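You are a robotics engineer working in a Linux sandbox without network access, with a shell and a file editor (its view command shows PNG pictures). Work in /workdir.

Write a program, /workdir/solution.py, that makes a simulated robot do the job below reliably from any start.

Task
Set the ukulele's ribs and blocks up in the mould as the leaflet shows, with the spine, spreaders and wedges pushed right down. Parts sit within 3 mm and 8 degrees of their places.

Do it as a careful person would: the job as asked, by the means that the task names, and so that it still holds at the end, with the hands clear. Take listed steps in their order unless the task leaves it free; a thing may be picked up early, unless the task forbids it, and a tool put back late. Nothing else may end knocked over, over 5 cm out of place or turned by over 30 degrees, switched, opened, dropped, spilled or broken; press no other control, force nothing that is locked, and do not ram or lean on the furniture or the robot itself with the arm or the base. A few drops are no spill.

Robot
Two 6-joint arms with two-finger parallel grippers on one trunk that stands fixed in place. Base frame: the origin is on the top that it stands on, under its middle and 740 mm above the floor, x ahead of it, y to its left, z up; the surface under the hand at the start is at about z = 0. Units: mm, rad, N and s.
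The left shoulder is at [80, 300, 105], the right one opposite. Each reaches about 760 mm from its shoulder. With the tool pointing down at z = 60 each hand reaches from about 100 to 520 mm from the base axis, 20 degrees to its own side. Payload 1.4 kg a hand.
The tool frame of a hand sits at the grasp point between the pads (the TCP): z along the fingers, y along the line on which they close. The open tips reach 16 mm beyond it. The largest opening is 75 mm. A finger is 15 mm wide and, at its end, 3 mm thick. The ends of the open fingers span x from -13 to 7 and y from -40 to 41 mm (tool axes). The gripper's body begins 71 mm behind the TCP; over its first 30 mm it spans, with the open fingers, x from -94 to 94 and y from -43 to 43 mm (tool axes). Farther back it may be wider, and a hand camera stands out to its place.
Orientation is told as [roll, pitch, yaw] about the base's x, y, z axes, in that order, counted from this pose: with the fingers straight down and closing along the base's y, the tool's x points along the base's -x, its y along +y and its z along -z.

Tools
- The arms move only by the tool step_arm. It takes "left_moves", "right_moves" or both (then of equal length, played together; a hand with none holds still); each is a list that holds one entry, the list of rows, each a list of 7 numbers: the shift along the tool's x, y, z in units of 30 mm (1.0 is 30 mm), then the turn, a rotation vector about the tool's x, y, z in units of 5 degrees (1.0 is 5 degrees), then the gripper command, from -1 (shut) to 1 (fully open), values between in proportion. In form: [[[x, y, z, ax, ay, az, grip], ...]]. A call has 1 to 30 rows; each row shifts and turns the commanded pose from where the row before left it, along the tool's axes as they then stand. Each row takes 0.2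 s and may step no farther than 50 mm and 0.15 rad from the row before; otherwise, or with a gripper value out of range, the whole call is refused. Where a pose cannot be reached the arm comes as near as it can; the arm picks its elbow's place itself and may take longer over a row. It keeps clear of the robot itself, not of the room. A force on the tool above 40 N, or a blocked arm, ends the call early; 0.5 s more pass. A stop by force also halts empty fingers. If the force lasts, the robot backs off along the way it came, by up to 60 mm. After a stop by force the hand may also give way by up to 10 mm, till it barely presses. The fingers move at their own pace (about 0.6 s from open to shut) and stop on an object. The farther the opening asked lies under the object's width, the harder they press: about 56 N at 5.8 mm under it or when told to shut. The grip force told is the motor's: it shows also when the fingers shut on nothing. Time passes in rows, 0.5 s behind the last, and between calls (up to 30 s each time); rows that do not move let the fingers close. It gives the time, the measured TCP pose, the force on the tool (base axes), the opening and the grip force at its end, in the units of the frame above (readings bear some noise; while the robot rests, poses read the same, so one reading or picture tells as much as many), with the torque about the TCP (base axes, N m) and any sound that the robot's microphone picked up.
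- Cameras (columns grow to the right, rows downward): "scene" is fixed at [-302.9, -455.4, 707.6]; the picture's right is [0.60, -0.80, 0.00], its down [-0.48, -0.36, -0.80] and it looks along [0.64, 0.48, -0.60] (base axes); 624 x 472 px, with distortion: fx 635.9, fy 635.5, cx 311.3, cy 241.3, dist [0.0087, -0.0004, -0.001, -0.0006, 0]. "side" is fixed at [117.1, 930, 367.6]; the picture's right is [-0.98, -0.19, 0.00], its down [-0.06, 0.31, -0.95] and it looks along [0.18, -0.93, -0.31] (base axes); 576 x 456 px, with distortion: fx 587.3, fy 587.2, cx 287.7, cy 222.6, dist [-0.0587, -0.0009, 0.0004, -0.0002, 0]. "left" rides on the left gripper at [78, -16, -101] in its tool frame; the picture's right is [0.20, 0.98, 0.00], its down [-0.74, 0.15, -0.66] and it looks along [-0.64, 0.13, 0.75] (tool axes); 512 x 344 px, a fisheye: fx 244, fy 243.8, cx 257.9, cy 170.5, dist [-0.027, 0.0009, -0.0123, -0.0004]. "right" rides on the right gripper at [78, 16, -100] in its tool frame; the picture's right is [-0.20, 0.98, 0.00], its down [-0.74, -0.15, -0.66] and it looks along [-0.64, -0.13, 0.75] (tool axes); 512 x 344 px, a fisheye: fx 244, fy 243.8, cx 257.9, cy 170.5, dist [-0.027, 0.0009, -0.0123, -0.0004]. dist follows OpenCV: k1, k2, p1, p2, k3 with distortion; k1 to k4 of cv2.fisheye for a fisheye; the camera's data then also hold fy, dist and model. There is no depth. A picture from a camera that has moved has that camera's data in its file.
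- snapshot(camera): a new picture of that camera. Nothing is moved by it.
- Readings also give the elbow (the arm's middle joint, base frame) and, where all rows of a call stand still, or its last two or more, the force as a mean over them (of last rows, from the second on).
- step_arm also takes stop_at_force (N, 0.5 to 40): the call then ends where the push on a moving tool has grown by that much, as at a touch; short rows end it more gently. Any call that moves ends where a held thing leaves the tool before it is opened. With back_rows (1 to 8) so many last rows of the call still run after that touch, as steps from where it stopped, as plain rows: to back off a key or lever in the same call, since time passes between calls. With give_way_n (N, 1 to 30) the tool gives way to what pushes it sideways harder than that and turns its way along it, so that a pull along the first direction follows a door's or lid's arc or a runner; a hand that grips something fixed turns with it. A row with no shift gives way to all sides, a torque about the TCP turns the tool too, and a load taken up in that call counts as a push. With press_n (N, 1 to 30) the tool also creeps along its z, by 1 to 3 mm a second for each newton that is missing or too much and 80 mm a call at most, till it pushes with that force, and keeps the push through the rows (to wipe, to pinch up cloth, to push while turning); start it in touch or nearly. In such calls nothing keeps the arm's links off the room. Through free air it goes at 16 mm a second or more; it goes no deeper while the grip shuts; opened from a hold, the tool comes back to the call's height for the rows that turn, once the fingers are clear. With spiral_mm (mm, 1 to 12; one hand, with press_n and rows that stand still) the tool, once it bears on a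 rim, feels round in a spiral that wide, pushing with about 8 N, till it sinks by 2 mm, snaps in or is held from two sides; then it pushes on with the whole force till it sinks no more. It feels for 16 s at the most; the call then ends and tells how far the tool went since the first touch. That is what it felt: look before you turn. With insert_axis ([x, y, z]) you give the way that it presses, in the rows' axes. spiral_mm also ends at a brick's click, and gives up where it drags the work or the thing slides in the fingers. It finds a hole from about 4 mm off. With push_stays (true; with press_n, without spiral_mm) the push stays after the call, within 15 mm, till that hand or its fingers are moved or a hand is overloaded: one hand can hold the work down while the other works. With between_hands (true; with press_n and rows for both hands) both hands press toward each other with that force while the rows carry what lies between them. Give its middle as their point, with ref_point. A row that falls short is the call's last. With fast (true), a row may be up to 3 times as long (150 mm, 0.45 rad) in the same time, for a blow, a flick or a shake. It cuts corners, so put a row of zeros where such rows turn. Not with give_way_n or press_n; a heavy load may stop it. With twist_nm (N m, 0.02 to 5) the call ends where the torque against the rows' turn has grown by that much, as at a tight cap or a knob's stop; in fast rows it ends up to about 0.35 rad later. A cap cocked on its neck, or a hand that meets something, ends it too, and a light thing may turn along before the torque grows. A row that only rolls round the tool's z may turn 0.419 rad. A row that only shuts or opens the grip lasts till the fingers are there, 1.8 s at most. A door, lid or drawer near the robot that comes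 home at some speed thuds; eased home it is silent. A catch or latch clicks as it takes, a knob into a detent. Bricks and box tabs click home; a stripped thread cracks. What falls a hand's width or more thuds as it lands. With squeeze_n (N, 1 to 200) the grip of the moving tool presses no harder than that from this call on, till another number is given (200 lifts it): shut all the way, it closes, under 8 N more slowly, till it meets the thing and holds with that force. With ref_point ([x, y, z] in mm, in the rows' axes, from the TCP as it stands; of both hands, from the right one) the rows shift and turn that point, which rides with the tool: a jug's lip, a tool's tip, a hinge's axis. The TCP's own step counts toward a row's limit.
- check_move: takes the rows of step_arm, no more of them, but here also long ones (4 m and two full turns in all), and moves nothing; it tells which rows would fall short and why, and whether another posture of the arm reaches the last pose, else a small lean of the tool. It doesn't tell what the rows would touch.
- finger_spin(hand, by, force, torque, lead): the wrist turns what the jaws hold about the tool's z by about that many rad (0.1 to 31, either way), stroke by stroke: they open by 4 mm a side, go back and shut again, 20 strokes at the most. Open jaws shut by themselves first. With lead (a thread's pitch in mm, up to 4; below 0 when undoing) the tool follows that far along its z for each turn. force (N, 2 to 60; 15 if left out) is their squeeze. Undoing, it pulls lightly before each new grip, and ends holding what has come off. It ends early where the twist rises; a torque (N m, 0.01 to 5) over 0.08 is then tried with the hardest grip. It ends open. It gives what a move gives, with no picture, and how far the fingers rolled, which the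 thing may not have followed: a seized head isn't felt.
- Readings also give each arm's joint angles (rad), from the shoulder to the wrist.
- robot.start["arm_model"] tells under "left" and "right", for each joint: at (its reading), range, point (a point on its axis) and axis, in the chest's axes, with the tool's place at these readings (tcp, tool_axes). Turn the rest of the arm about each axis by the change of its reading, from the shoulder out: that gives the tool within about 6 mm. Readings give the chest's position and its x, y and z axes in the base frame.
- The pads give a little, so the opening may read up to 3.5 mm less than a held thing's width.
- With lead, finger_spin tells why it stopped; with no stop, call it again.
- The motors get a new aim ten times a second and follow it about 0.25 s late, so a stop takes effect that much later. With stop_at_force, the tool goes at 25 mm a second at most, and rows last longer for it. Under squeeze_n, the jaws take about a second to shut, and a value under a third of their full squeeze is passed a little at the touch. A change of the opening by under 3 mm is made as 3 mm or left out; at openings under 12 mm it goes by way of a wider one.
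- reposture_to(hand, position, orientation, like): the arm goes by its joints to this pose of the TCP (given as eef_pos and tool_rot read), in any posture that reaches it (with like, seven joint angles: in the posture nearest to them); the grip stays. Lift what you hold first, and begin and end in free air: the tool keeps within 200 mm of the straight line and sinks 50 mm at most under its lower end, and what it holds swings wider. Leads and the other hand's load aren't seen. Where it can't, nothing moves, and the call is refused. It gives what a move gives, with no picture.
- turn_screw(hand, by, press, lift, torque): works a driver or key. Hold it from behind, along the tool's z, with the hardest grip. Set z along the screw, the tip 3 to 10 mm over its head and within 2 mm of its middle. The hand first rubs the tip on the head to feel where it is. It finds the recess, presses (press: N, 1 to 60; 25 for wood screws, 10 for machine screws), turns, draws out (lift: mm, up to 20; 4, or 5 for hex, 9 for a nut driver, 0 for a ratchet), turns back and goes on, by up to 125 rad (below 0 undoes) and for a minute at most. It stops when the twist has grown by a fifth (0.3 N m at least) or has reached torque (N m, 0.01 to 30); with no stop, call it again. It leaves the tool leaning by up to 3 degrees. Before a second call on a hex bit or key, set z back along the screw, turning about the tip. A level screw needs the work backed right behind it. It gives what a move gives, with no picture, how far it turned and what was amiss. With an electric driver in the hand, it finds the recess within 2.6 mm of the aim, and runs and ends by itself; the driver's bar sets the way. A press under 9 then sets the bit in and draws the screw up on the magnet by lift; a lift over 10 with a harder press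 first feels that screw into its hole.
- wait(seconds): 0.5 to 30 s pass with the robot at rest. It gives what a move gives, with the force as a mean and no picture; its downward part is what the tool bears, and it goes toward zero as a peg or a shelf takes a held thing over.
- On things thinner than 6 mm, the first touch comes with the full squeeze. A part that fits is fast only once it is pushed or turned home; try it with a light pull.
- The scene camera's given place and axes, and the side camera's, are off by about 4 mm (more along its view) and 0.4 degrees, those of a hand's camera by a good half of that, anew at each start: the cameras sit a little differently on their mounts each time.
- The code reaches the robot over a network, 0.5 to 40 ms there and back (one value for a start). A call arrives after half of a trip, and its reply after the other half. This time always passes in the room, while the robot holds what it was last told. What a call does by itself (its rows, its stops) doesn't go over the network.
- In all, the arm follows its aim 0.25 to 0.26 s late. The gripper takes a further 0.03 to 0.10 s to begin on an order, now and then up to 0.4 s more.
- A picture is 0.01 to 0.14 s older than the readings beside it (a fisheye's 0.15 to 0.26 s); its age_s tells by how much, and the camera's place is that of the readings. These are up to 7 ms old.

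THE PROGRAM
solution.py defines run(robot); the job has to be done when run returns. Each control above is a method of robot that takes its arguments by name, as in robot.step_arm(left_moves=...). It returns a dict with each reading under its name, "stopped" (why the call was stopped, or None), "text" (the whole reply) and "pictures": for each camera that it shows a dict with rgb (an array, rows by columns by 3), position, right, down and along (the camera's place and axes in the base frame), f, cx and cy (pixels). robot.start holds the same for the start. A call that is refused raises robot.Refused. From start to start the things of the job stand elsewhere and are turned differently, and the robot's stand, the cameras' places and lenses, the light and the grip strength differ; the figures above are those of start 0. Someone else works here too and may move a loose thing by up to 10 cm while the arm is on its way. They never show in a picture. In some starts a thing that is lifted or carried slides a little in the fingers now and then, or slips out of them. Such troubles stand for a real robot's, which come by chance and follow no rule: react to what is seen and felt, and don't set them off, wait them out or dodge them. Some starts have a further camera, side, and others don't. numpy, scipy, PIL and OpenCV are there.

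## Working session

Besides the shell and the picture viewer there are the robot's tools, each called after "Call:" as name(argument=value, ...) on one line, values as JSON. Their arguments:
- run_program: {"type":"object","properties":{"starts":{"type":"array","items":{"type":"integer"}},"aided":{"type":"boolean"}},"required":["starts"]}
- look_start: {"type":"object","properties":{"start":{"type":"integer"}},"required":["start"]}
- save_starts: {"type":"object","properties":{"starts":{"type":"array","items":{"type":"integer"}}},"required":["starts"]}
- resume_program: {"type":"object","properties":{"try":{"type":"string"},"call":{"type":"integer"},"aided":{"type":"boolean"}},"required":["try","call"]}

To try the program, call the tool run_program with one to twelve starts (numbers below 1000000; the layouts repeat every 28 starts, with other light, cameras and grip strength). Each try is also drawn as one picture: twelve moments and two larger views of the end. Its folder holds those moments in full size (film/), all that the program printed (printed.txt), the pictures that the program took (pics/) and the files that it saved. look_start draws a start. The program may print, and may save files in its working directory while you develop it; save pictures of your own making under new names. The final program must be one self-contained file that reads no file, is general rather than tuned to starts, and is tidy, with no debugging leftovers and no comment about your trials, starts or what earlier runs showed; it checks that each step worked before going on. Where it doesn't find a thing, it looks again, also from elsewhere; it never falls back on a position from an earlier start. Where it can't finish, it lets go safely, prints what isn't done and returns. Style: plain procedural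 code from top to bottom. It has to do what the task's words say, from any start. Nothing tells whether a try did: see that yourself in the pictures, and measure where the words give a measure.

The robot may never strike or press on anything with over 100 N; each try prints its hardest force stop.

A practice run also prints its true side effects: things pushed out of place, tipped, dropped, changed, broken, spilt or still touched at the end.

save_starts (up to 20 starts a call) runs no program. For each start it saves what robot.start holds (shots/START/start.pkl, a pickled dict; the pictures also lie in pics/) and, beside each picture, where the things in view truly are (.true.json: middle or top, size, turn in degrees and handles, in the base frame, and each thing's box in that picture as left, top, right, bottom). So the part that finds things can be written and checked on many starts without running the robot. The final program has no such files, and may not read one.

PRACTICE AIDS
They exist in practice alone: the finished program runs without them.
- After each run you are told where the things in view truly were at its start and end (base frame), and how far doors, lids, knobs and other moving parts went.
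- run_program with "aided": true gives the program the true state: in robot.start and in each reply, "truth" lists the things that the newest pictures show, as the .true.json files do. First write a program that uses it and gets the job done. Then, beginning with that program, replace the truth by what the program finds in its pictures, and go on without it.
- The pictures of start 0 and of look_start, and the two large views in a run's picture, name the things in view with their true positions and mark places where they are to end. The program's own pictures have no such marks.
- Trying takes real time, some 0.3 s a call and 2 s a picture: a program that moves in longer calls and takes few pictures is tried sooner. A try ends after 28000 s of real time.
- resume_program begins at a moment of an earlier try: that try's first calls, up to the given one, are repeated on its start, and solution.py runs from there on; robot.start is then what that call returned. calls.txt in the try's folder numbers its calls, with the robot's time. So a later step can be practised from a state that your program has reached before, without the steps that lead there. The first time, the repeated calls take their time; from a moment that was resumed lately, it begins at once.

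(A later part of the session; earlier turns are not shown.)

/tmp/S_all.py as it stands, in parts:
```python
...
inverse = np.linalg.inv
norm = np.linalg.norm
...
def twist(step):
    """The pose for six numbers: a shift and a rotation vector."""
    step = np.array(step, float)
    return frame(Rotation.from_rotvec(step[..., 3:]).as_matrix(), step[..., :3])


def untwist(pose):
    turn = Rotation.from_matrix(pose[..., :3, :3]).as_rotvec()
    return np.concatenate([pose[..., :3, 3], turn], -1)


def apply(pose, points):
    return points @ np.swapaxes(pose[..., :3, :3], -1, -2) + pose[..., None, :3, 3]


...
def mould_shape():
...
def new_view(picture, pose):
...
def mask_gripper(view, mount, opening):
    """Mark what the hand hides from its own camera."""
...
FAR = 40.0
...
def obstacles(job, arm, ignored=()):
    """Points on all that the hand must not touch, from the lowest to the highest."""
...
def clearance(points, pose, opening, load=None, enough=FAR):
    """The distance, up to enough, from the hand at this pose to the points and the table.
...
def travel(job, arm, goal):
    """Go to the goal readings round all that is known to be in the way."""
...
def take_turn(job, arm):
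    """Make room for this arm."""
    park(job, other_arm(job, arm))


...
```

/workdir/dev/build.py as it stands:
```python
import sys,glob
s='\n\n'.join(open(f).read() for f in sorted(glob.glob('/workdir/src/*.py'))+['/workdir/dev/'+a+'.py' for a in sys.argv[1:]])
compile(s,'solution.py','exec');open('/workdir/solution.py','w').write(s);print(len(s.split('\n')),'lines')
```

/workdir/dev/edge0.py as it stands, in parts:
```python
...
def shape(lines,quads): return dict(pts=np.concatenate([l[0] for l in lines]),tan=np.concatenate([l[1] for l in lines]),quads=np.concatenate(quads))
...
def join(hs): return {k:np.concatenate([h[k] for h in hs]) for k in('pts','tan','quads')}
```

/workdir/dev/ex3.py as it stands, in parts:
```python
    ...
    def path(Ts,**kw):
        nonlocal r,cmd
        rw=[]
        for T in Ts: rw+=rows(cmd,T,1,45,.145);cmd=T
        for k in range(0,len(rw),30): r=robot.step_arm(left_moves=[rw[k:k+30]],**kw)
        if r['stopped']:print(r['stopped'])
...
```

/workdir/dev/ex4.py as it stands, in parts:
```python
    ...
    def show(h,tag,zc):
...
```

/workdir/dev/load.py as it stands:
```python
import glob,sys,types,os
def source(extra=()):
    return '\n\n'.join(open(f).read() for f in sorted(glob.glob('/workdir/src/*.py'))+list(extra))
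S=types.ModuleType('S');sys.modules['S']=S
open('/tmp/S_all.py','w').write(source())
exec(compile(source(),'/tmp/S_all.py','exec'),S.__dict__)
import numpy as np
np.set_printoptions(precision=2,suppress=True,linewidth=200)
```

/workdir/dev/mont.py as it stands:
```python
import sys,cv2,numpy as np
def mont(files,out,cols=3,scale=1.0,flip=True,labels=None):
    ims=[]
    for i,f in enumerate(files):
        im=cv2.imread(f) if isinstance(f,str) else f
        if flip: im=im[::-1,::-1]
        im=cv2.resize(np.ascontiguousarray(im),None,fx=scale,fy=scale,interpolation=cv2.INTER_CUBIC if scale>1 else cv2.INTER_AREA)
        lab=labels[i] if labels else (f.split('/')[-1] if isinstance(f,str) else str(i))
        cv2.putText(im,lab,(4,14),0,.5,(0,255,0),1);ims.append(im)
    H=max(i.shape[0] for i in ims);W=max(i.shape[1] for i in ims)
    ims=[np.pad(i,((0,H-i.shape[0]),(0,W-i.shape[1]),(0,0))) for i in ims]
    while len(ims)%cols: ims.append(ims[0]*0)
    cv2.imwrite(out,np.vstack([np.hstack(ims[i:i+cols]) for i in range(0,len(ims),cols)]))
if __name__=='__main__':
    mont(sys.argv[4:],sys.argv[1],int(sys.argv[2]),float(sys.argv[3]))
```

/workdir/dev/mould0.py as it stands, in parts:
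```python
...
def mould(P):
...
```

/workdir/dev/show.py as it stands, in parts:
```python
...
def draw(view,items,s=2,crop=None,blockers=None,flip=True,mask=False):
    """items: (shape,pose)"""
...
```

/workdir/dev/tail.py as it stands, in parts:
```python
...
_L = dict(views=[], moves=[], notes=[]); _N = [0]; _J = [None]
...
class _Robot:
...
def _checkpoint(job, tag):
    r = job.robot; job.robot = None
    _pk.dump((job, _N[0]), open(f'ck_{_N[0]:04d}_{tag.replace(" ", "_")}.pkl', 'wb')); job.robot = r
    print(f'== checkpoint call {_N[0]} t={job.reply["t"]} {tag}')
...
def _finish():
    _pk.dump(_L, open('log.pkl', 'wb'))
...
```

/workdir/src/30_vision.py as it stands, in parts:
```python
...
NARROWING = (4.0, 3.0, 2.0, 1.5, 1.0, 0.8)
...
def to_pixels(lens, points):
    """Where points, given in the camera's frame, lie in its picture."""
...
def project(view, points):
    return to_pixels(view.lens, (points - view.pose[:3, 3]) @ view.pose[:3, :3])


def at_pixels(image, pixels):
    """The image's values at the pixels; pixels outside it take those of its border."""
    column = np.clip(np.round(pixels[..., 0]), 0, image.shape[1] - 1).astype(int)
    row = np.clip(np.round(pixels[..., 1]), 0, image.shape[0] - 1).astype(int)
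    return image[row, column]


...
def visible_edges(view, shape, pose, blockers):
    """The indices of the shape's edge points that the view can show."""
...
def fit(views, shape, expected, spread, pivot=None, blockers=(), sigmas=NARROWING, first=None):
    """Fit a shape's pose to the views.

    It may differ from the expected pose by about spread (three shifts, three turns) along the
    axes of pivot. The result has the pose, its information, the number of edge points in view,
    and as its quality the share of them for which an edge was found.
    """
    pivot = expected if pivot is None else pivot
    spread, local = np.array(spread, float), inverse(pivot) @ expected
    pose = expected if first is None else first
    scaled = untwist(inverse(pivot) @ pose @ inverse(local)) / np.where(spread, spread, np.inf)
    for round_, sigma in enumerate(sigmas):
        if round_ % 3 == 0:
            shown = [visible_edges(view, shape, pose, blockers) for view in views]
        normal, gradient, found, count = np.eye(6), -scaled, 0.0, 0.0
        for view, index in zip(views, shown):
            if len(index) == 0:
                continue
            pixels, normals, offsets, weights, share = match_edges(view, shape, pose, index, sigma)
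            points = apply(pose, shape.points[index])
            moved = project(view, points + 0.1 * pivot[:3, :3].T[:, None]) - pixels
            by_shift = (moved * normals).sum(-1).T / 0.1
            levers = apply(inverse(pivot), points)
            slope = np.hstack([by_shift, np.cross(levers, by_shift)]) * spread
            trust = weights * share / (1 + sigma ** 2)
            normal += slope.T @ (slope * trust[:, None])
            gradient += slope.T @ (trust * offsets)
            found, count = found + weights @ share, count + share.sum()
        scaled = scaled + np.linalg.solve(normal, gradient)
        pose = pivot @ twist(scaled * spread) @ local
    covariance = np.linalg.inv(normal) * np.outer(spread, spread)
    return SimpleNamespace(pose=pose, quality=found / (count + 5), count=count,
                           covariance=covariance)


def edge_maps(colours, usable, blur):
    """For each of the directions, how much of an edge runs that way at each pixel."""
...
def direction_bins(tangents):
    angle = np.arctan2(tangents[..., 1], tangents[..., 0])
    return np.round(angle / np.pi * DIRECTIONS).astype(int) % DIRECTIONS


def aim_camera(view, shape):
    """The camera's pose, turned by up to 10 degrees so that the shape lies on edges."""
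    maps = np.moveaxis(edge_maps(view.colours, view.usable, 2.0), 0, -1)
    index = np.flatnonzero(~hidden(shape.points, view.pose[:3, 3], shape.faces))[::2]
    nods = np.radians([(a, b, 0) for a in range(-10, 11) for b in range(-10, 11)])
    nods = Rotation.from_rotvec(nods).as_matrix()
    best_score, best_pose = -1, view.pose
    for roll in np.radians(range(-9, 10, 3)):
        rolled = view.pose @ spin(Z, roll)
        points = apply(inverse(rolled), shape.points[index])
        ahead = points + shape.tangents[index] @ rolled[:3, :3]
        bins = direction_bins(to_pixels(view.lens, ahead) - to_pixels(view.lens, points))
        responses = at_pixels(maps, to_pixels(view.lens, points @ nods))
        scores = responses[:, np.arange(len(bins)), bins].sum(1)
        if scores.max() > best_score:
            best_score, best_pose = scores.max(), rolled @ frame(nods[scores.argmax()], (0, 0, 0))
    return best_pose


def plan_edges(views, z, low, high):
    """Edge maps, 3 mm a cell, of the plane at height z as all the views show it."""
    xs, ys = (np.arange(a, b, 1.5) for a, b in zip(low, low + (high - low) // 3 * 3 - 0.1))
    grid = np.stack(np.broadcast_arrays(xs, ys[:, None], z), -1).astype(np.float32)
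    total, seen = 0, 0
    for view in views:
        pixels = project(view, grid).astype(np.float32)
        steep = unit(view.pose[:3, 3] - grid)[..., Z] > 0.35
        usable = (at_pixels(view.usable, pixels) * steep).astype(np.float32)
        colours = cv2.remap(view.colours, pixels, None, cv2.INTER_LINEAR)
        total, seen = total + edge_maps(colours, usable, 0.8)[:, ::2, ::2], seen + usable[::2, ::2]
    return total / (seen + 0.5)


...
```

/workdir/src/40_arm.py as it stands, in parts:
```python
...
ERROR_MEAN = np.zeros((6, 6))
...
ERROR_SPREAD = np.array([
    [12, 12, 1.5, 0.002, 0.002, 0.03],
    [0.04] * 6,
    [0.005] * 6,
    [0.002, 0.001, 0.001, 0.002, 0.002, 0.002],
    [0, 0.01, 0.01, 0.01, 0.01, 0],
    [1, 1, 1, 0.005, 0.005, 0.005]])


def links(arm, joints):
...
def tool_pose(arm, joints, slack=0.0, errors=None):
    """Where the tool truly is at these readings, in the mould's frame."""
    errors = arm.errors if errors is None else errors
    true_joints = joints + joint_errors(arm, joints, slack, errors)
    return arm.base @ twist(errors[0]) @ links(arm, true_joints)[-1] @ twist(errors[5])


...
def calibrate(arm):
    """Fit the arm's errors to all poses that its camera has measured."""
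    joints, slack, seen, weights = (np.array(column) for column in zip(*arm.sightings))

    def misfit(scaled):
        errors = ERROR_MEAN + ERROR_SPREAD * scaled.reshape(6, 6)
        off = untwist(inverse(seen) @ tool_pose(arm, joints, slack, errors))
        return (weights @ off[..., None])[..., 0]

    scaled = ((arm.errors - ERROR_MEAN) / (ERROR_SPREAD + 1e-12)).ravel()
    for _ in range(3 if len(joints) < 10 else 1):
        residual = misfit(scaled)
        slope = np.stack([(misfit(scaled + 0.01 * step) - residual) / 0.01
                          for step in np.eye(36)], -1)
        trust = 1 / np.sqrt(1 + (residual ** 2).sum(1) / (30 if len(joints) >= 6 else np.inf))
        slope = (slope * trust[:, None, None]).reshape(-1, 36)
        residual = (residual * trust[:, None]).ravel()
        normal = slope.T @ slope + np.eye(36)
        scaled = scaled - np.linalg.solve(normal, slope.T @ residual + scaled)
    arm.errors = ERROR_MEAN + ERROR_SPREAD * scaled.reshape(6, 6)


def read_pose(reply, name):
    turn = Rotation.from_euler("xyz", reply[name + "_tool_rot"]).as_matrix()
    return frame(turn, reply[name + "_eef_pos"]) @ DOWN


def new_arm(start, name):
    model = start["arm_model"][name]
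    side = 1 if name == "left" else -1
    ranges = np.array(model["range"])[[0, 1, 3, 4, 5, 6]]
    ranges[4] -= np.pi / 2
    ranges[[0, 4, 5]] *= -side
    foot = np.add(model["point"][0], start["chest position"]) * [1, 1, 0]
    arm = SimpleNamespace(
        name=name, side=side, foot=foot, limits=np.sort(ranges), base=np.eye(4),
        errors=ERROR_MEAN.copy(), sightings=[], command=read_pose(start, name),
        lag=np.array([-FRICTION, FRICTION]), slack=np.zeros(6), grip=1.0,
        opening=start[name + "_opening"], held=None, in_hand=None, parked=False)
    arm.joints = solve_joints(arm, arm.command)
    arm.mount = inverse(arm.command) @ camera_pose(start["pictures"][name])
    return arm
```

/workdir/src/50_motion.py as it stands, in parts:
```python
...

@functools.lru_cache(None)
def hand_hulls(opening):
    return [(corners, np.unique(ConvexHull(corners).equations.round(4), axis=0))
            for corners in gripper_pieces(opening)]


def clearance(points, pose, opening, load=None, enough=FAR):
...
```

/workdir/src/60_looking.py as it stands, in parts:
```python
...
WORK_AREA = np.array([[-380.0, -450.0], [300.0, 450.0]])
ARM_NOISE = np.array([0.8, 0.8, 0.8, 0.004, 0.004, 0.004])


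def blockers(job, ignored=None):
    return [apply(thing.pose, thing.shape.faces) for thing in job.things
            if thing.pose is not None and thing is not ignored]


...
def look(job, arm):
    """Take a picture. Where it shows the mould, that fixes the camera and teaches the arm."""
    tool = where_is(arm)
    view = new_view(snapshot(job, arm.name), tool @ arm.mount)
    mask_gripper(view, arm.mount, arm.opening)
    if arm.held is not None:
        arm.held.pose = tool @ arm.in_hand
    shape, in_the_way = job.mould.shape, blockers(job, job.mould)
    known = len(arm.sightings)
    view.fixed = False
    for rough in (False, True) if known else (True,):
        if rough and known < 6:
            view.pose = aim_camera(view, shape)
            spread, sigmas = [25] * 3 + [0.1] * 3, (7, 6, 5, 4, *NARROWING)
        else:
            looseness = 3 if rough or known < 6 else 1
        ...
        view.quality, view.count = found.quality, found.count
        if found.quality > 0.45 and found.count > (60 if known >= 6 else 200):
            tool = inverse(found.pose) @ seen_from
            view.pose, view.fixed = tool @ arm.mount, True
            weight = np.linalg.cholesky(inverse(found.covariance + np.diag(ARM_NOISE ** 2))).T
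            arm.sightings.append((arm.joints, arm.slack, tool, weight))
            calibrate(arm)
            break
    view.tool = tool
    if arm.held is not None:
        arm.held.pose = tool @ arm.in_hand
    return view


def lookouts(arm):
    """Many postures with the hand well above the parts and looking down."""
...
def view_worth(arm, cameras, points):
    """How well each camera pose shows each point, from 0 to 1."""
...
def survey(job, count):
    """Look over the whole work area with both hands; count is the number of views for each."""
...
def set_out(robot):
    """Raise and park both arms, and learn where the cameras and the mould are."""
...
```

Call:
run_program(starts=[0,25])

```text
start 0: the program ran to its end; ended at 125 s after 52 calls; force stops 0; side effects: none; picture: runs/008_start0/film.png
truly, at the start (base frame, mm): bent mahogany rib middle [310.0, -60.0, 28.0], turned -90.0 degrees; bent mahogany rib middle [308.0, 309.0, 28.0], turned 86.0 degrees; wide neck block middle [180.0, -42.0, 36.0], turned -94.0 degrees; narrow tail block middle [138.0, 227.0, 36.0], turned -104.0 degrees; notched spine middle [350.0, -200.0, 20.0], turned -11.0 degrees; long spreader middle [393.0, 399.0, 24.0], turned 168.0 degrees; short spreader middle [211.0, -215.0, 24.0], turned -125.0 degrees; medium spreader middle [210.0, 403.0, 24.0], turned 11.0 degrees; walnut wedge middle [375.0, -32.0, 48.0], turned 0.0 degrees; walnut wedge middle [375.0, 272.0, 48.0], turned 0.0 degrees; black jack socket middle [278.0, -435.0, 11.0], turned -90.0 degrees; brass saddle middle [278.0, 456.0, 7.0], turned -90.0 degrees; leaflet middle [570.0, 108.0, 133.0], turned -89.0 degrees; blue tone potentiometer middle [209.0, -435.0, 18.0], turned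 -90.0 degrees; brass thumb nut middle [228.0, 458.0, 5.0], turned -90.0 degrees; brass saddle middle [278.0, 504.0, 7.0], turned -90.0 degrees
truly, at the end (base frame, mm): bent mahogany rib middle [310.0, -60.0, 28.0], turned -90.0 degrees; bent mahogany rib middle [308.0, 309.0, 28.0], turned 86.0 degrees; wide neck block middle [180.0, -42.0, 36.0], turned -94.0 degrees; narrow tail block middle [138.0, 227.0, 36.0], turned -104.0 degrees; notched spine middle [350.0, -200.0, 20.0], turned -11.0 degrees; long spreader middle [393.0, 399.0, 24.0], turned 168.0 degrees; short spreader middle [211.0, -215.0, 24.0], turned -125.0 degrees; medium spreader middle [210.0, 403.0, 24.0], turned 11.0 degrees; walnut wedge middle [375.0, -32.0, 48.0], turned 0.0 degrees; walnut wedge middle [375.0, 272.0, 48.0], turned 0.0 degrees; brass thumb nut middle [228.0, 458.0, 5.0], turned -90.0 degrees; brass thumb nut middle [228.0, 507.0, 5.0], turned -90.0 degrees; white spacer collar middle [177.0, 548.0, 4.0], turned -90.0 degrees; brass saddle middle [278.0, 456.0, 7.0], turned -90.0 degrees; brass thumb nut middle [228.0, 556.0, 5.0], turned -90.0 degrees; brass saddle middle [278.0, 504.0, 7.0], turned -90.0 degrees
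mould [307.54 115.4    0.     0.     0.     0.03] 2.2331535600000003
   [12] look left q=0.80 n=730 fixed [ 2.1  -0.65 -0.06  0.6   1.97 -0.96]
   [14] look left q=0.82 n=623 fixed [ 0.47  2.12  0.47 -0.25  0.36  2.65]
   [16] look left q=0.76 n=737 fixed [-0.36 -0.69  0.37  0.94 -1.04 -0.51]
   [19] look left q=0.78 n=680 fixed [-4.56 -2.88  1.86  0.23 -0.7   0.2 ]
   [21] look left q=0.22 n=262 FREE [ 0. -0. -0. -0. -0. -0.]
   [23] look left q=0.78 n=92 FREE [ 0.  0.  0. -0.  0. -0.]
   [25] look left q=0.15 n=274 FREE [ 0.  0.  0.  0.  0. -0.]
   [28] look left q=0.25 n=322 FREE [-0.  0.  0. -0. -0. -0.]
   [30] look left q=0.38 n=70 FREE [ 0. -0.  0. -0.  0.  0.]
   [34] look right q=0.76 n=693 fixed [ 9.63  3.6  -1.42 -1.21  0.63 -1.26]
   [36] look right q=0.80 n=694 fixed [ 2.05 -3.5   3.7   0.77 -0.14 -1.58]
   [38] look right q=0.84 n=627 fixed [-1.87  2.73 -1.78  0.69  0.23  1.13]
   [40] look right q=0.82 n=653 fixed [-1.24 -1.65  3.19  0.44  0.43  0.56]
   [42] look right q=0.15 n=262 FREE [ 0.  0.  0. -0.  0. -0.]
   [45] look right q=0.61 n=37 FREE [-0. -0.  0. -0.  0. -0.]
   [48] look right q=0.23 n=120 FREE [ 0.  0.  0.  0. -0.  0.]
   [50] look right q=0.23 n=222 FREE [-0.  0. -0. -0. -0.  0.]
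   [52] look right q=0.71 n=265 fixed [ 5.45 -1.   -7.22 -0.34  0.09  0.43]
== checkpoint call 52 t=124.5 surveyed
9.584081299
[[  2.8   -3.79  -0.39   1.02  -0.37  -6.21]
 [  0.89  -5.49  -5.09  29.93 -15.75 -17.36]
 [ -0.49  -1.36  -2.97  -2.89  -2.09 -11.86]
 [ -0.19   0.75   0.22   5.46   3.07   4.82]
 [  0.     2.56   8.48   7.81   1.73   0.  ]
 [ -0.2   -0.26   0.12   2.4   -0.44   0.02]] [[ -5.83 -18.24 -17.48 -23.05 -14.18 -13.53]
 [  5.73  19.14  18.79  16.72  17.95  18.18]]
[[  4.19  -4.75  -0.67  -1.41  -2.5    1.87]
 [ -7.1    1.53  -0.92  24.59  -3.09 -32.91]
 [  2.13  -0.99  -4.5   -0.56  -3.03   0.23]
 [  3.75   1.05  -0.23   3.39   3.33   6.96]
 [  0.    -0.03   3.58   1.38   1.92   0.  ]
 [  0.19  -0.54  -0.16   5.04  -2.53   0.07]] [[ -4.65 -16.23 -15.38 -21.85 -13.24 -16.79]
 [  8.93  17.98  15.81  23.74  17.38  21.44]]

start 25: the program ran to its end; ended at 123 s after 51 calls; force stops 0; side effects: none; picture: runs/008_start25/film.png
truly, at the start (base frame, mm): bent mahogany rib middle [360.0, -110.0, 28.0], turned -90.0 degrees; bent mahogany rib middle [360.0, 250.0, 28.0], turned 90.0 degrees; wide neck block middle [276.0, -77.0, 36.0], turned -95.0 degrees; narrow tail block middle [228.0, 227.0, 36.0], turned -85.0 degrees; notched spine middle [387.0, -258.0, 20.0], turned -131.0 degrees; long spreader middle [505.0, 369.0, 24.0], turned 171.0 degrees; short spreader middle [184.0, -206.0, 24.0], turned 32.0 degrees; medium spreader middle [274.0, 354.0, 24.0], turned 10.0 degrees; walnut wedge middle [425.0, -82.0, 48.0], turned 0.0 degrees; walnut wedge middle [425.0, 222.0, 48.0], turned 0.0 degrees; brass saddle middle [328.0, 406.0, 7.0], turned -90.0 degrees; brass thumb nut middle [278.0, 408.0, 5.0], turned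 -90.0 degrees; brass saddle middle [328.0, 454.0, 7.0], turned -90.0 degrees; black tailpiece middle [380.0, 490.0, 6.0], turned 0.0 degrees; silver bridge bar middle [437.0, 490.0, 6.0], turned 0.0 degrees; black jack socket middle [328.0, -485.0, 11.0], turned -90.0 degrees
truly, at the end (base frame, mm): bent mahogany rib middle [360.0, -110.0, 28.0], turned -90.0 degrees; bent mahogany rib middle [360.0, 250.0, 28.0], turned 90.0 degrees; wide neck block middle [276.0, -77.0, 36.0], turned -95.0 degrees; narrow tail block middle [228.0, 227.0, 36.0], turned -85.0 degrees; notched spine middle [387.0, -258.0, 20.0], turned -131.0 degrees; long spreader middle [505.0, 369.0, 24.0], turned 171.0 degrees; short spreader middle [184.0, -206.0, 24.0], turned 32.0 degrees; medium spreader middle [274.0, 354.0, 24.0], turned 10.0 degrees; walnut wedge middle [425.0, -82.0, 48.0], turned 0.0 degrees; walnut wedge middle [425.0, 222.0, 48.0], turned 0.0 degrees; white spacer collar middle [227.0, 498.0, 4.0], turned -90.0 degrees; white spacer collar middle [227.0, 550.0, 4.0], turned -90.0 degrees; brass thumb nut middle [278.0, 457.0, 5.0], turned -90.0 degrees; brass thumb nut middle [278.0, 408.0, 5.0], turned -90.0 degrees; brass thumb nut middle [278.0, 506.0, 5.0], turned -90.0 degrees; brass thumb nut middle [278.0, 555.0, 5.0], turned -90.0 degrees
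mould [359.13  76.98   0.     0.     0.    -0.04] 1.3312888
   [11] look left q=0.75 n=670 fixed [13.04  1.46 -4.18 -0.41  1.1  -5.05]
   [13] look left q=0.62 n=699 fixed [-7.66 -2.93  1.75  1.35 -1.13 -0.54]
   [16] look left q=0.73 n=707 fixed [ 2.32 -1.49 -1.01  0.41  1.21  0.5 ]
   [18] look left q=0.83 n=664 fixed [ 2.6  -1.16  0.29 -0.58 -0.05 -0.22]
   [20] look left q=0.19 n=213 FREE [ 0. -0.  0. -0. -0. -0.]
   [22] look left q=0.26 n=103 FREE [ 0.  0.  0. -0. -0. -0.]
   [25] look left q=0.21 n=302 FREE [ 0. -0.  0.  0. -0.  0.]
   [27] look left q=0.25 n=242 FREE [ 0.  0.  0. -0.  0. -0.]
   [29] look left q=0.63 n=170 FREE [ 0.  0. -0. -0.  0. -0.]
   [33] look right q=0.83 n=638 fixed [ 1.71 21.5  -0.13 -2.2  -3.93 -0.37]
   [35] look right q=0.77 n=657 fixed [-6.56  3.98  3.14  0.45 -1.25  1.44]
   [37] look right q=0.80 n=673 fixed [ 6.8  -0.08 -2.5  -0.78  0.62 -1.31]
   [39] look right q=0.81 n=697 fixed [  9.96  11.87 -12.2   -3.48  -0.81  -1.41]
   [41] look right q=0.23 n=299 FREE [-0. -0.  0. -0. -0.  0.]
   [44] look right q=0.20 n=236 FREE [ 0. -0.  0.  0. -0. -0.]
   [47] look right q=0.26 n=260 FREE [-0.  0.  0.  0. -0.  0.]
   [49] look right q=0.76 n=245 fixed [ 3.17  2.88 -9.4  -1.07  0.07 -0.13]
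   [51] look right q=0.77 n=223 fixed [ 0.4   1.48 -2.87  0.38  0.23  0.38]
== checkpoint call 51 t=123.2 surveyed
8.684463135
[[  3.8   10.29   0.25   0.23   0.07  -4.02]
 [ -1.49  -0.32 -10.57  25.99 -15.17 -84.11]
 [  0.48  -2.36  -0.71  -3.85  -3.63  -6.96]
 [  4.44   0.32   0.11   6.8    5.03   3.58]
 [  0.     0.51   7.45   6.74   2.55   0.  ]
 [  0.01  -0.32  -0.27   2.72   0.32  -0.96]] [[-10.02 -13.47 -18.72 -25.18 -17.39 -17.12]
 [  6.52  14.72  17.13  18.64  19.89  21.87]]
[[-15.81  12.23  -0.18  -1.01  -1.76 -24.52]
 [  2.22 -14.72 -24.   -67.67 -16.14  18.07]
 [  4.46  -3.99   3.88  -5.77  -7.07 -11.92]
 [  5.76  -0.51   2.24   3.37   4.75   4.26]
 [  0.     7.41  12.01   5.32   4.57   0.  ]
 [ -0.07   0.62  -1.08  -1.42  -2.5   -0.4 ]] [[ -7.79 -11.62 -15.39 -25.84 -16.51 -21.29]
 [  7.55  18.76  16.75  23.45  15.46  18.65]]
```

```bash
cd /workdir; cat >> dev/show.py <<'E'
import os
def runlog(d): return pickle.load(open(f'/workdir/runs/{d}/log.pkl','rb'))
def logview(d,e,mask=True):
    f=f'/workdir/runs/{d}/pics/{e["n"]:03d}_{e["arm"]}.png'
    v=new_view(dict(e['lens'],rgb=cv2.imread(f)[...,::-1]),e['pose'])
    if mask:mask_gripper(v,e['mount'],e['opening'])
    v.fixed=e['fixed'];v.n=e['n'];v.tool=e['tool'];return v
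E
cat > /tmp/a.py <<'E'
import sys,time;sys.path.insert(0,'/workdir/dev')
from show import *
d='008_start0';L=runlog(d);M=mould_shape()
V=L['views'][:9]+L['views'][-3:]
mont([draw(logview(d,e),[(M,np.eye(4))],1,mask=True) for e in V],'v/a.png',3,1,False,[str(e['n']) for e in V])
E
python3 /tmp/a.py
```

```text
[ WARN:0@0.518] global loadsave.cpp:275 findDecoder imread_('/workdir/runs/008_start0/pics/012_left.png'): can't open/read file: check file path/integrity
Traceback (most recent call last):
  File "/tmp/a.py", line 5, in <module>
    mont([draw(logview(d,e),[(M,np.eye(4))],1,mask=True) for e in V],'v/a.png',3,1,False,[str(e['n']) for e in V])
               ~~~~~~~^^^^^
  File "/workdir/dev/show.py", line 34, in logview
    v=new_view(dict(e['lens'],rgb=cv2.imread(f)[...,::-1]),e['pose'])
                                  ~~~~~~~~~~~~~^^^^^^^^^^
TypeError: 'NoneType' object is not subscriptable
```

View /workdir/v/a.png

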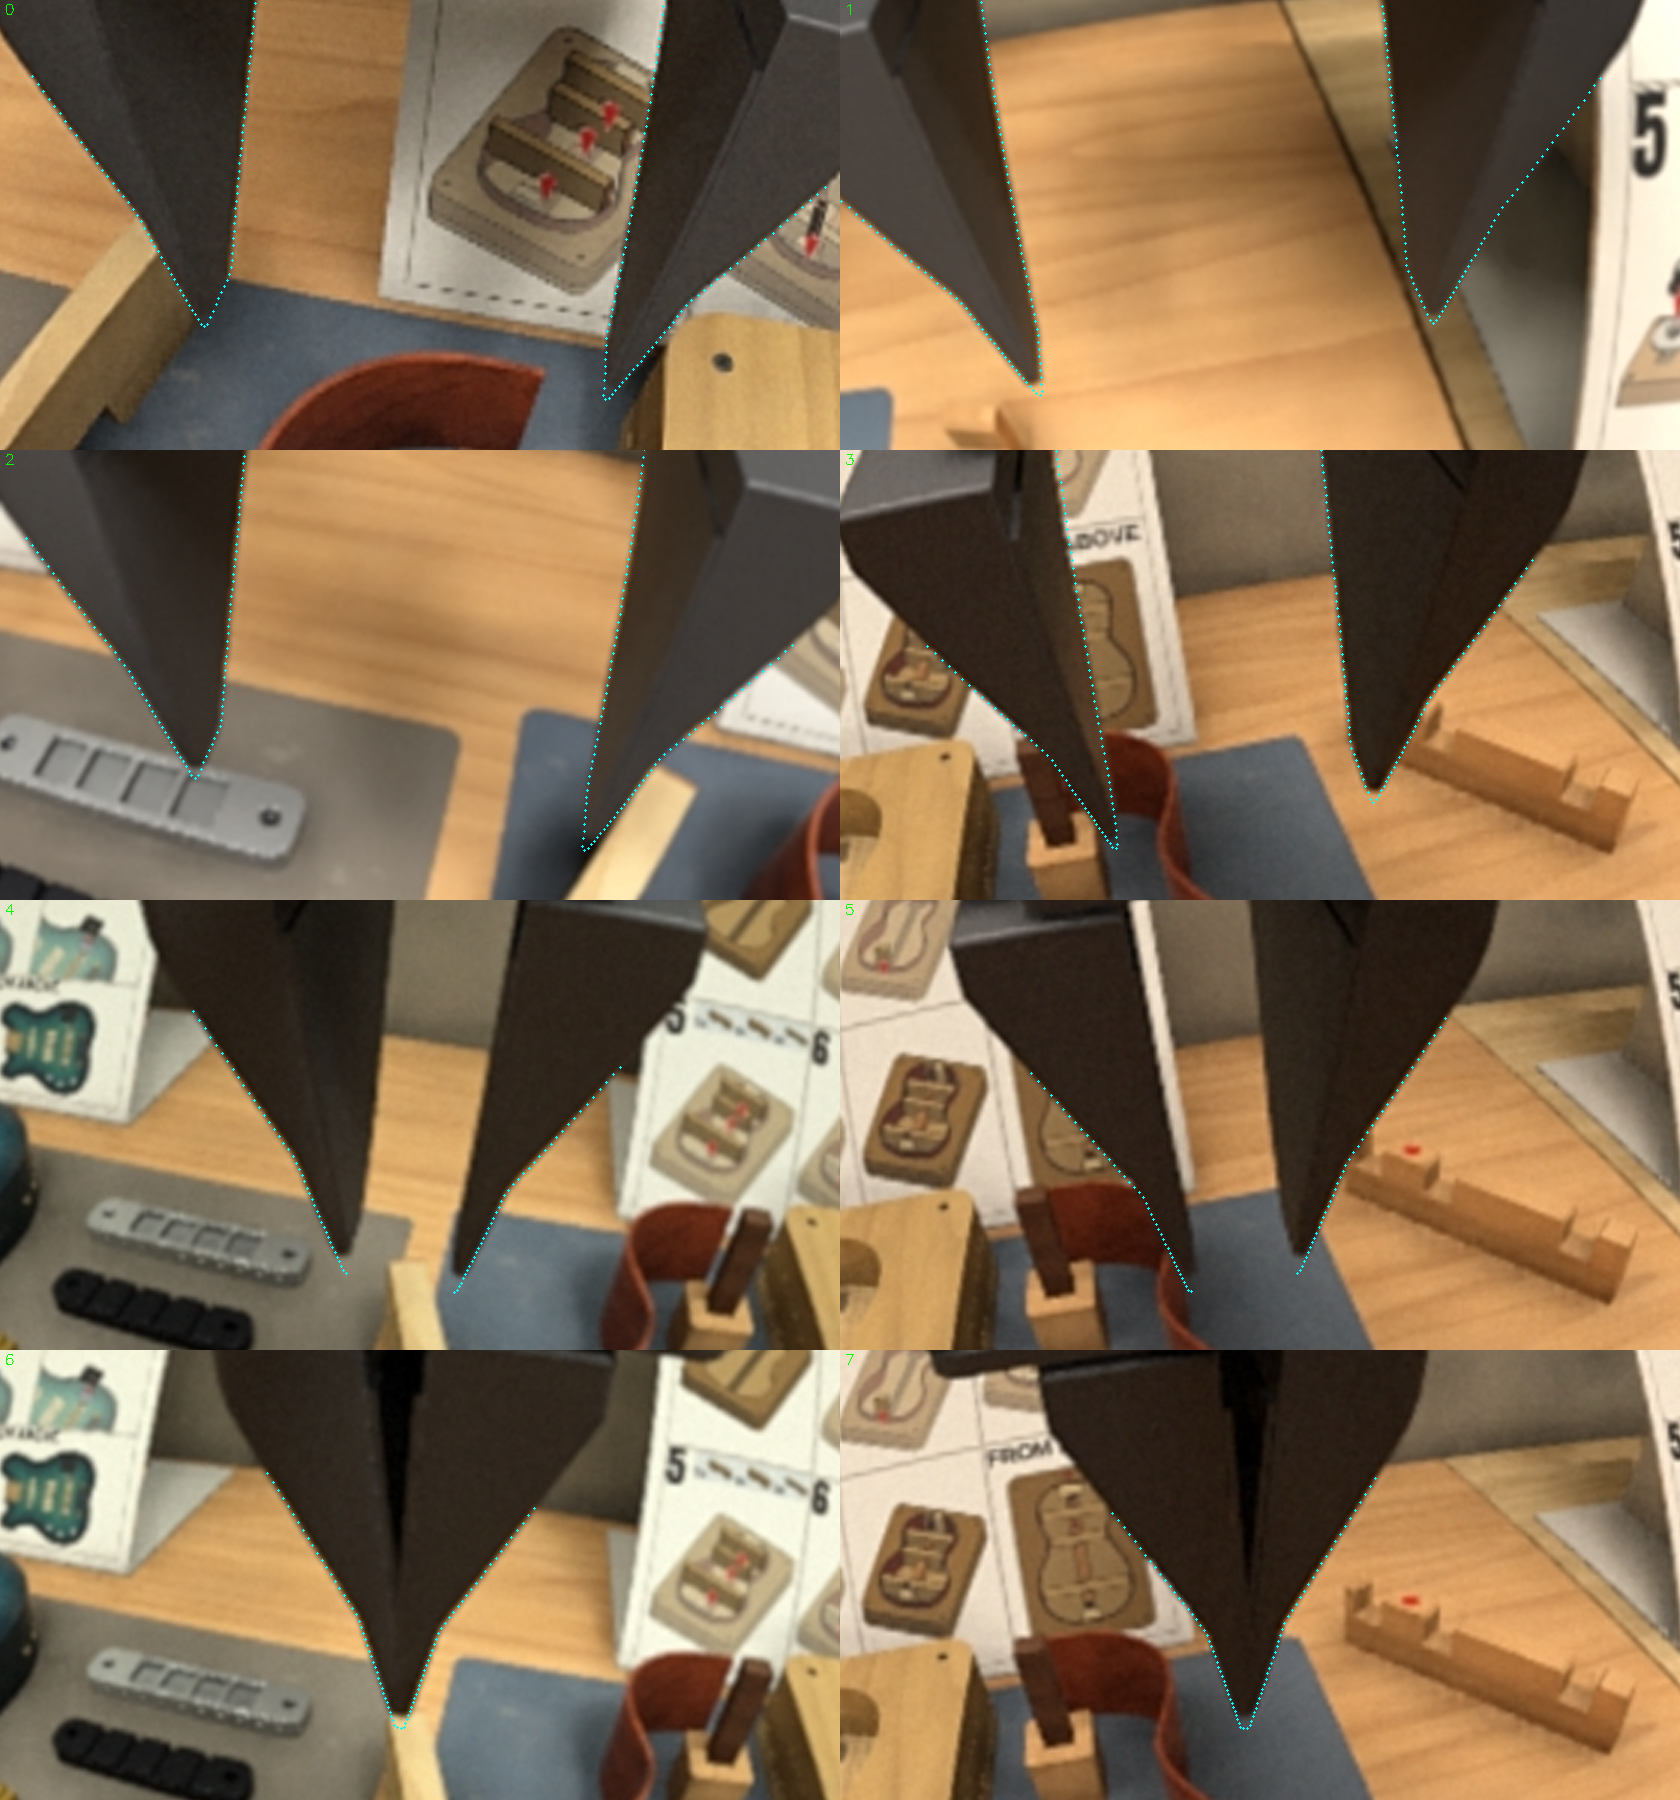

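```bash
cd /workdir; ls runs/008_start0/pics/*.png | xargs -n1 basename | tr '\n' ' '; head -16 runs/008_start0/calls.txt
```

```text
000_left.png 000_right.png 000_scene.png 000_side.png 003_left.png 008_right.png 011_scene.png 012_side.png 015_left.png 018_left.png 020_left.png 024_left.png 027_left.png 030_left.png 032_left.png 036_left.png 039_left.png 044_right.png 047_right.png 049_right.png 052_right.png 055_right.png 059_right.png 063_right.png 066_right.png 069_right.png 1 1.4 s step_arm
2 3.3 s step_arm
3 3.4 s snapshot
4 6.6 s step_arm
5 8.1 s step_arm
6 10.1 s step_arm
7 10.1 s snapshot
8 13.2 s step_arm
9 13.3 s snapshot
10 14.1 s snapshot
11 20.4 s step_arm
12 20.4 s snapshot
13 26.4 s step_arm
14 26.5 s snapshot
15 29.2 s step_arm
16 29.3 s snapshot
```

```bash
cd /workdir; python3 - <<'E'
p='dev/show.py';s=open(p).read()
s=s.replace("""    f=f'/workdir/runs/{d}/pics/{e["n"]:03d}_{e["arm"]}.png'\n""","""    f=picfiles(d)[e['n']]\n""")
s+='''@functools.lru_cache(None)
def picfiles(d):
    calls=[l.split() for l in open(f'/workdir/runs/{d}/calls.txt')];n=[int(c[0]) for c in calls if 'snapshot' in c[3]]
    F=sorted((f for f in glob.glob(f'/workdir/runs/{d}/pics/*.png') if int(os.path.basename(f).split('_')[0])>0),key=lambda f:int(os.path.basename(f).split('_')[0]))
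    return dict(zip(n[::-1],F[::-1]))
'''
open(p,'w').write(s)
E
python3 /tmp/a.py
```

```text
(no output)
```

View /workdir/v/a.png

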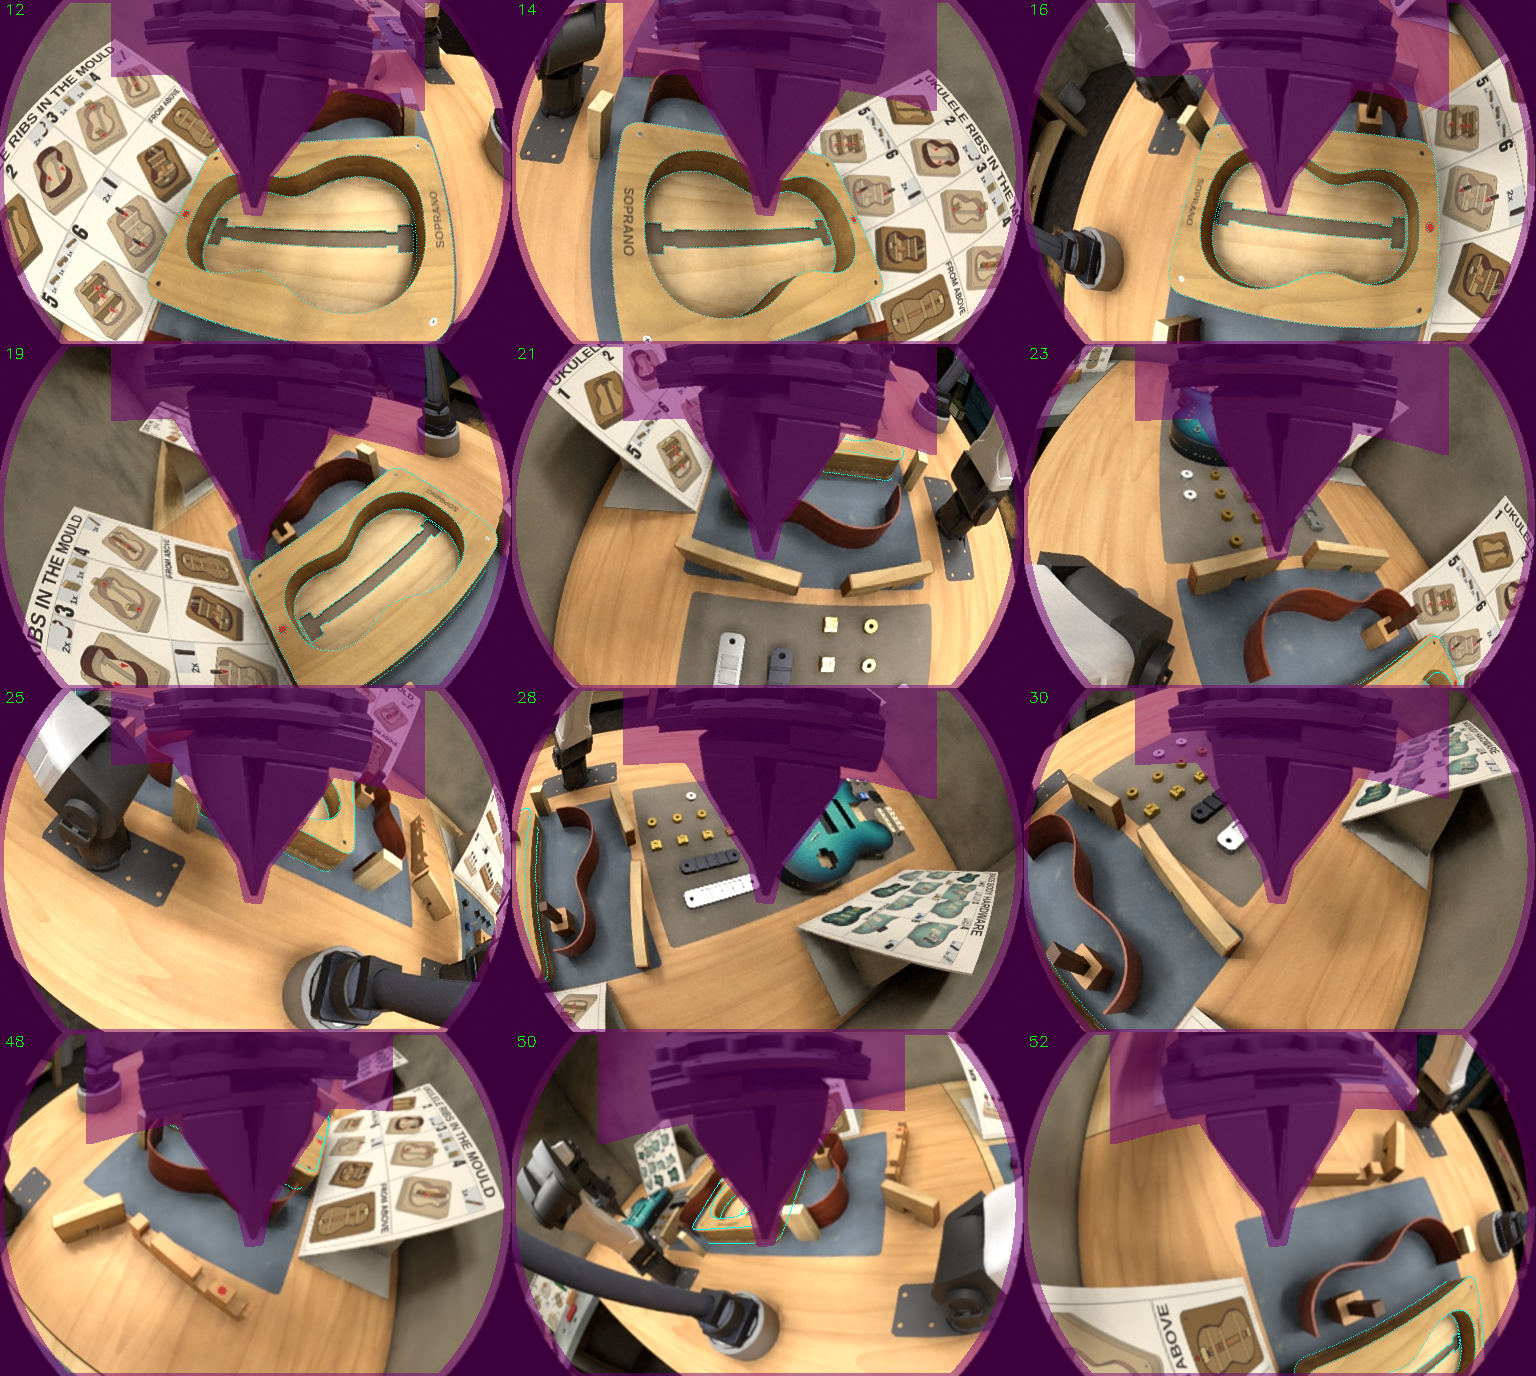

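```bash
cd /workdir; python3 - <<'E'
def sub(p,old,new):
    s=open(p).read();assert old in s,old;open(p,'w').write(s.replace(old,new))
def cut(p,a,b,new):
    s=open(p).read();i=s.index(a);j=s.index(b,i) if b else len(s);open(p,'w').write(s[:i]+new+s[j:])
open('dev/ed.py','w').write('''def sub(p,old,new):
    p='/workdir/src/'+p;s=open(p).read();assert s.count(old)==1,(s.count(old),old);open(p,'w').write(s.replace(old,new))
def cut(p,a,b,new):
    p='/workdir/src/'+p;s=open(p).read();i=s.index(a);j=s.index(b,i) if b else len(s);open(p,'w').write(s[:i]+new+s[j:])
''')
p='src/30_vision.py'
sub(p,'''    It may differ from the expected pose by about spread (three shifts, three turns) along the
    axes of pivot. The result has the pose, its information, the number of edge points in view,
    and as its quality the share of them for which an edge was found.
''','''    It may differ from the expected pose by about spread (three shifts and three turns, or the
    root of their covariance) along the axes of pivot. The result has the pose, its covariance,
    the number of edge points in view, and as its quality the share of them that lie on an edge.
''')
sub(p,'''    spread, local = np.array(spread, float), inverse(pivot) @ expected
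    pose = expected if first is None else first
    scaled = untwist(inverse(pivot) @ pose @ inverse(local)) / np.where(spread, spread, np.inf)
''','''    spread = np.diag(spread) if np.ndim(spread) == 1 else spread
    pose, local = expected if first is None else first, inverse(pivot) @ expected
    scaled = np.linalg.pinv(spread) @ untwist(inverse(pivot) @ pose @ inverse(local))
''')
sub(p,"np.cross(levers, by_shift)]) * spread","np.cross(levers, by_shift)]) @ spread")
sub(p,"pivot @ twist(scaled * spread) @ local","pivot @ twist(spread @ scaled) @ local")
sub(p,'''    covariance = np.linalg.inv(normal) * np.outer(spread, spread)
    return SimpleNamespace(pose=pose, quality=found / (count + 5), count=count,
                           covariance=covariance)''','''    return SimpleNamespace(pose=pose, quality=found / (count + 5), count=count,
                           covariance=spread @ inverse(normal) @ spread.T, surprise=norm(scaled))''')
cut(p,"def aim_camera","def plan_edges",'''def likeliest_poses(view, shape, expected, spread, pivot, blockers=(), count=3):
    """Out of many poses within the spread, the few that put most of the shape on edges."""
    maps = np.moveaxis(edge_maps(view.colours, view.usable, 2.0), 0, -1)
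    index = visible_edges(view, shape, expected, blockers)
    index = index[::len(index) // 150 + 1]
    spread = np.diag(spread) if np.ndim(spread) == 1 else spread
    points = apply(inverse(pivot) @ expected, shape.points[index])
    ahead = apply(expected, shape.points[index] + shape.tangents[index])
    bins = direction_bins(project(view, ahead) - project(view, apply(pivot, points)))
    chance, kept = np.random.default_rng(0), np.zeros((1, 6))
    for width in (1.3, 0.5, 0.25, 0.12):
        draws = np.resize(kept, (2500, 6)) + width * chance.normal(size=(2500, 6))
        poses = inverse(view.pose) @ pivot @ twist(draws @ spread.T)
        responses = at_pixels(maps, to_pixels(view.lens, apply(poses, points)))
        scores = responses[:, np.arange(len(bins)), bins].sum(1) - 0.1 * (draws ** 2).sum(1)
        kept = draws[np.argsort(-scores)[:40]]
    return pivot @ twist(kept[:count * 5:5] @ spread.T) @ inverse(pivot) @ expected


def fit_widely(view, shape, expected, spread, pivot, blockers=(), good=0.6):
    """Fit a shape; where it does not lock on at once, search the whole spread first."""
    best = fit([view], shape, expected, spread, pivot, blockers)
    if best.quality < good and best.count > 10:
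        for first in likeliest_poses(view, shape, expected, spread, pivot, blockers):
            found = fit([view], shape, expected, spread, pivot, blockers, (5, 4, *NARROWING), first)
            best = max(best, found, key=lambda result: result.quality)
    return best


''')
p='src/40_arm.py'
sub(p,"        scaled = scaled - np.linalg.solve(normal, slope.T @ residual + scaled)\n    arm.errors = ERROR_MEAN + ERROR_SPREAD * scaled.reshape(6, 6)\n",
'''        scaled = scaled - np.linalg.solve(normal, slope.T @ residual + scaled)
    arm.errors = ERROR_MEAN + ERROR_SPREAD * scaled.reshape(6, 6)
    arm.doubt = inverse(normal)


def tool_spread(arm):
    """The root of the covariance of the tool's pose, in its own axes, as the arm stands."""
    nudged = arm.errors + 0.01 * ERROR_SPREAD * np.eye(36).reshape(36, 6, 6)
    poses = np.array([tool_pose(arm, arm.joints, arm.slack, errors) for errors in nudged])
    slope = untwist(inverse(tool_pose(arm, arm.joints, arm.slack)) @ poses) / 0.01
    return np.linalg.cholesky(slope.T @ arm.doubt @ slope + np.diag(ARM_NOISE ** 2))
''')
sub(p,"sightings=[], command","doubt=np.eye(36), sightings=[], command")
sub(p,"    [1, 1, 1, 0.005, 0.005, 0.005]])\n","    [1, 1, 1, 0.005, 0.005, 0.005]])\nARM_NOISE = np.array([0.8, 0.8, 0.8, 0.004, 0.004, 0.004])\n")
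sub(p,"[0.005] * 6","[0.008] * 6")
p='src/60_looking.py'
sub(p,"ARM_NOISE = np.array([0.8, 0.8, 0.8, 0.004, 0.004, 0.004])\n","")
cut(p,"    shape, in_the_way = job.mould","    view.tool = tool",'''    found = fit_widely(view, job.mould.shape, np.eye(4), 1.5 * tool_spread(arm), tool,
                       blockers(job, job.mould))
    view.quality, view.count = found.quality, found.count
    view.fixed = found.quality > 0.5 and found.count > (60 if len(arm.sightings) > 3 else 250)
    if view.fixed:
        tool = inverse(found.pose) @ tool
        view.pose = tool @ arm.mount
        weight = np.linalg.cholesky(inverse(found.covariance + np.diag(ARM_NOISE ** 2))).T
        arm.sightings.append((arm.joints, arm.slack, tool, weight))
        calibrate(arm)
''')
E
cat > dev/ex7.py <<'E'
def run(robot):
    global _VERBOSE
    _VERBOSE=False
    robot=_Robot(robot);t=_time.process_time()
    try:
        job=set_out(robot);survey(job,5);rng=np.random.default_rng(2)
        print(' '.join(f"{e['quality']:.2f}/{e['count']:.0f}" for e in _L['views']))
        for a in job.arms:
            take_turn(job,a);cams=tool_pose(a,a.lookouts)@a.mount
            w=view_worth(a,cams,job.mould.shape.points[::30]).mean(1);k=0
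            for i in rng.permutation(np.flatnonzero(w>.33)):
                if clearance(obstacles(job,a),cams[i]@inverse(a.mount),30)<FAR:continue
                travel(job,a,a.lookouts[i]);look(job,a);k+=1
                if k==36:break
        _checkpoint(job,'surveyed');print(_time.process_time()-t)
        print(' '.join(f"{e['quality']:.2f}" for e in _L['views']))
    finally:_finish()
E
python3 dev/build.py tail ex7
```

```text
1143 lines
```

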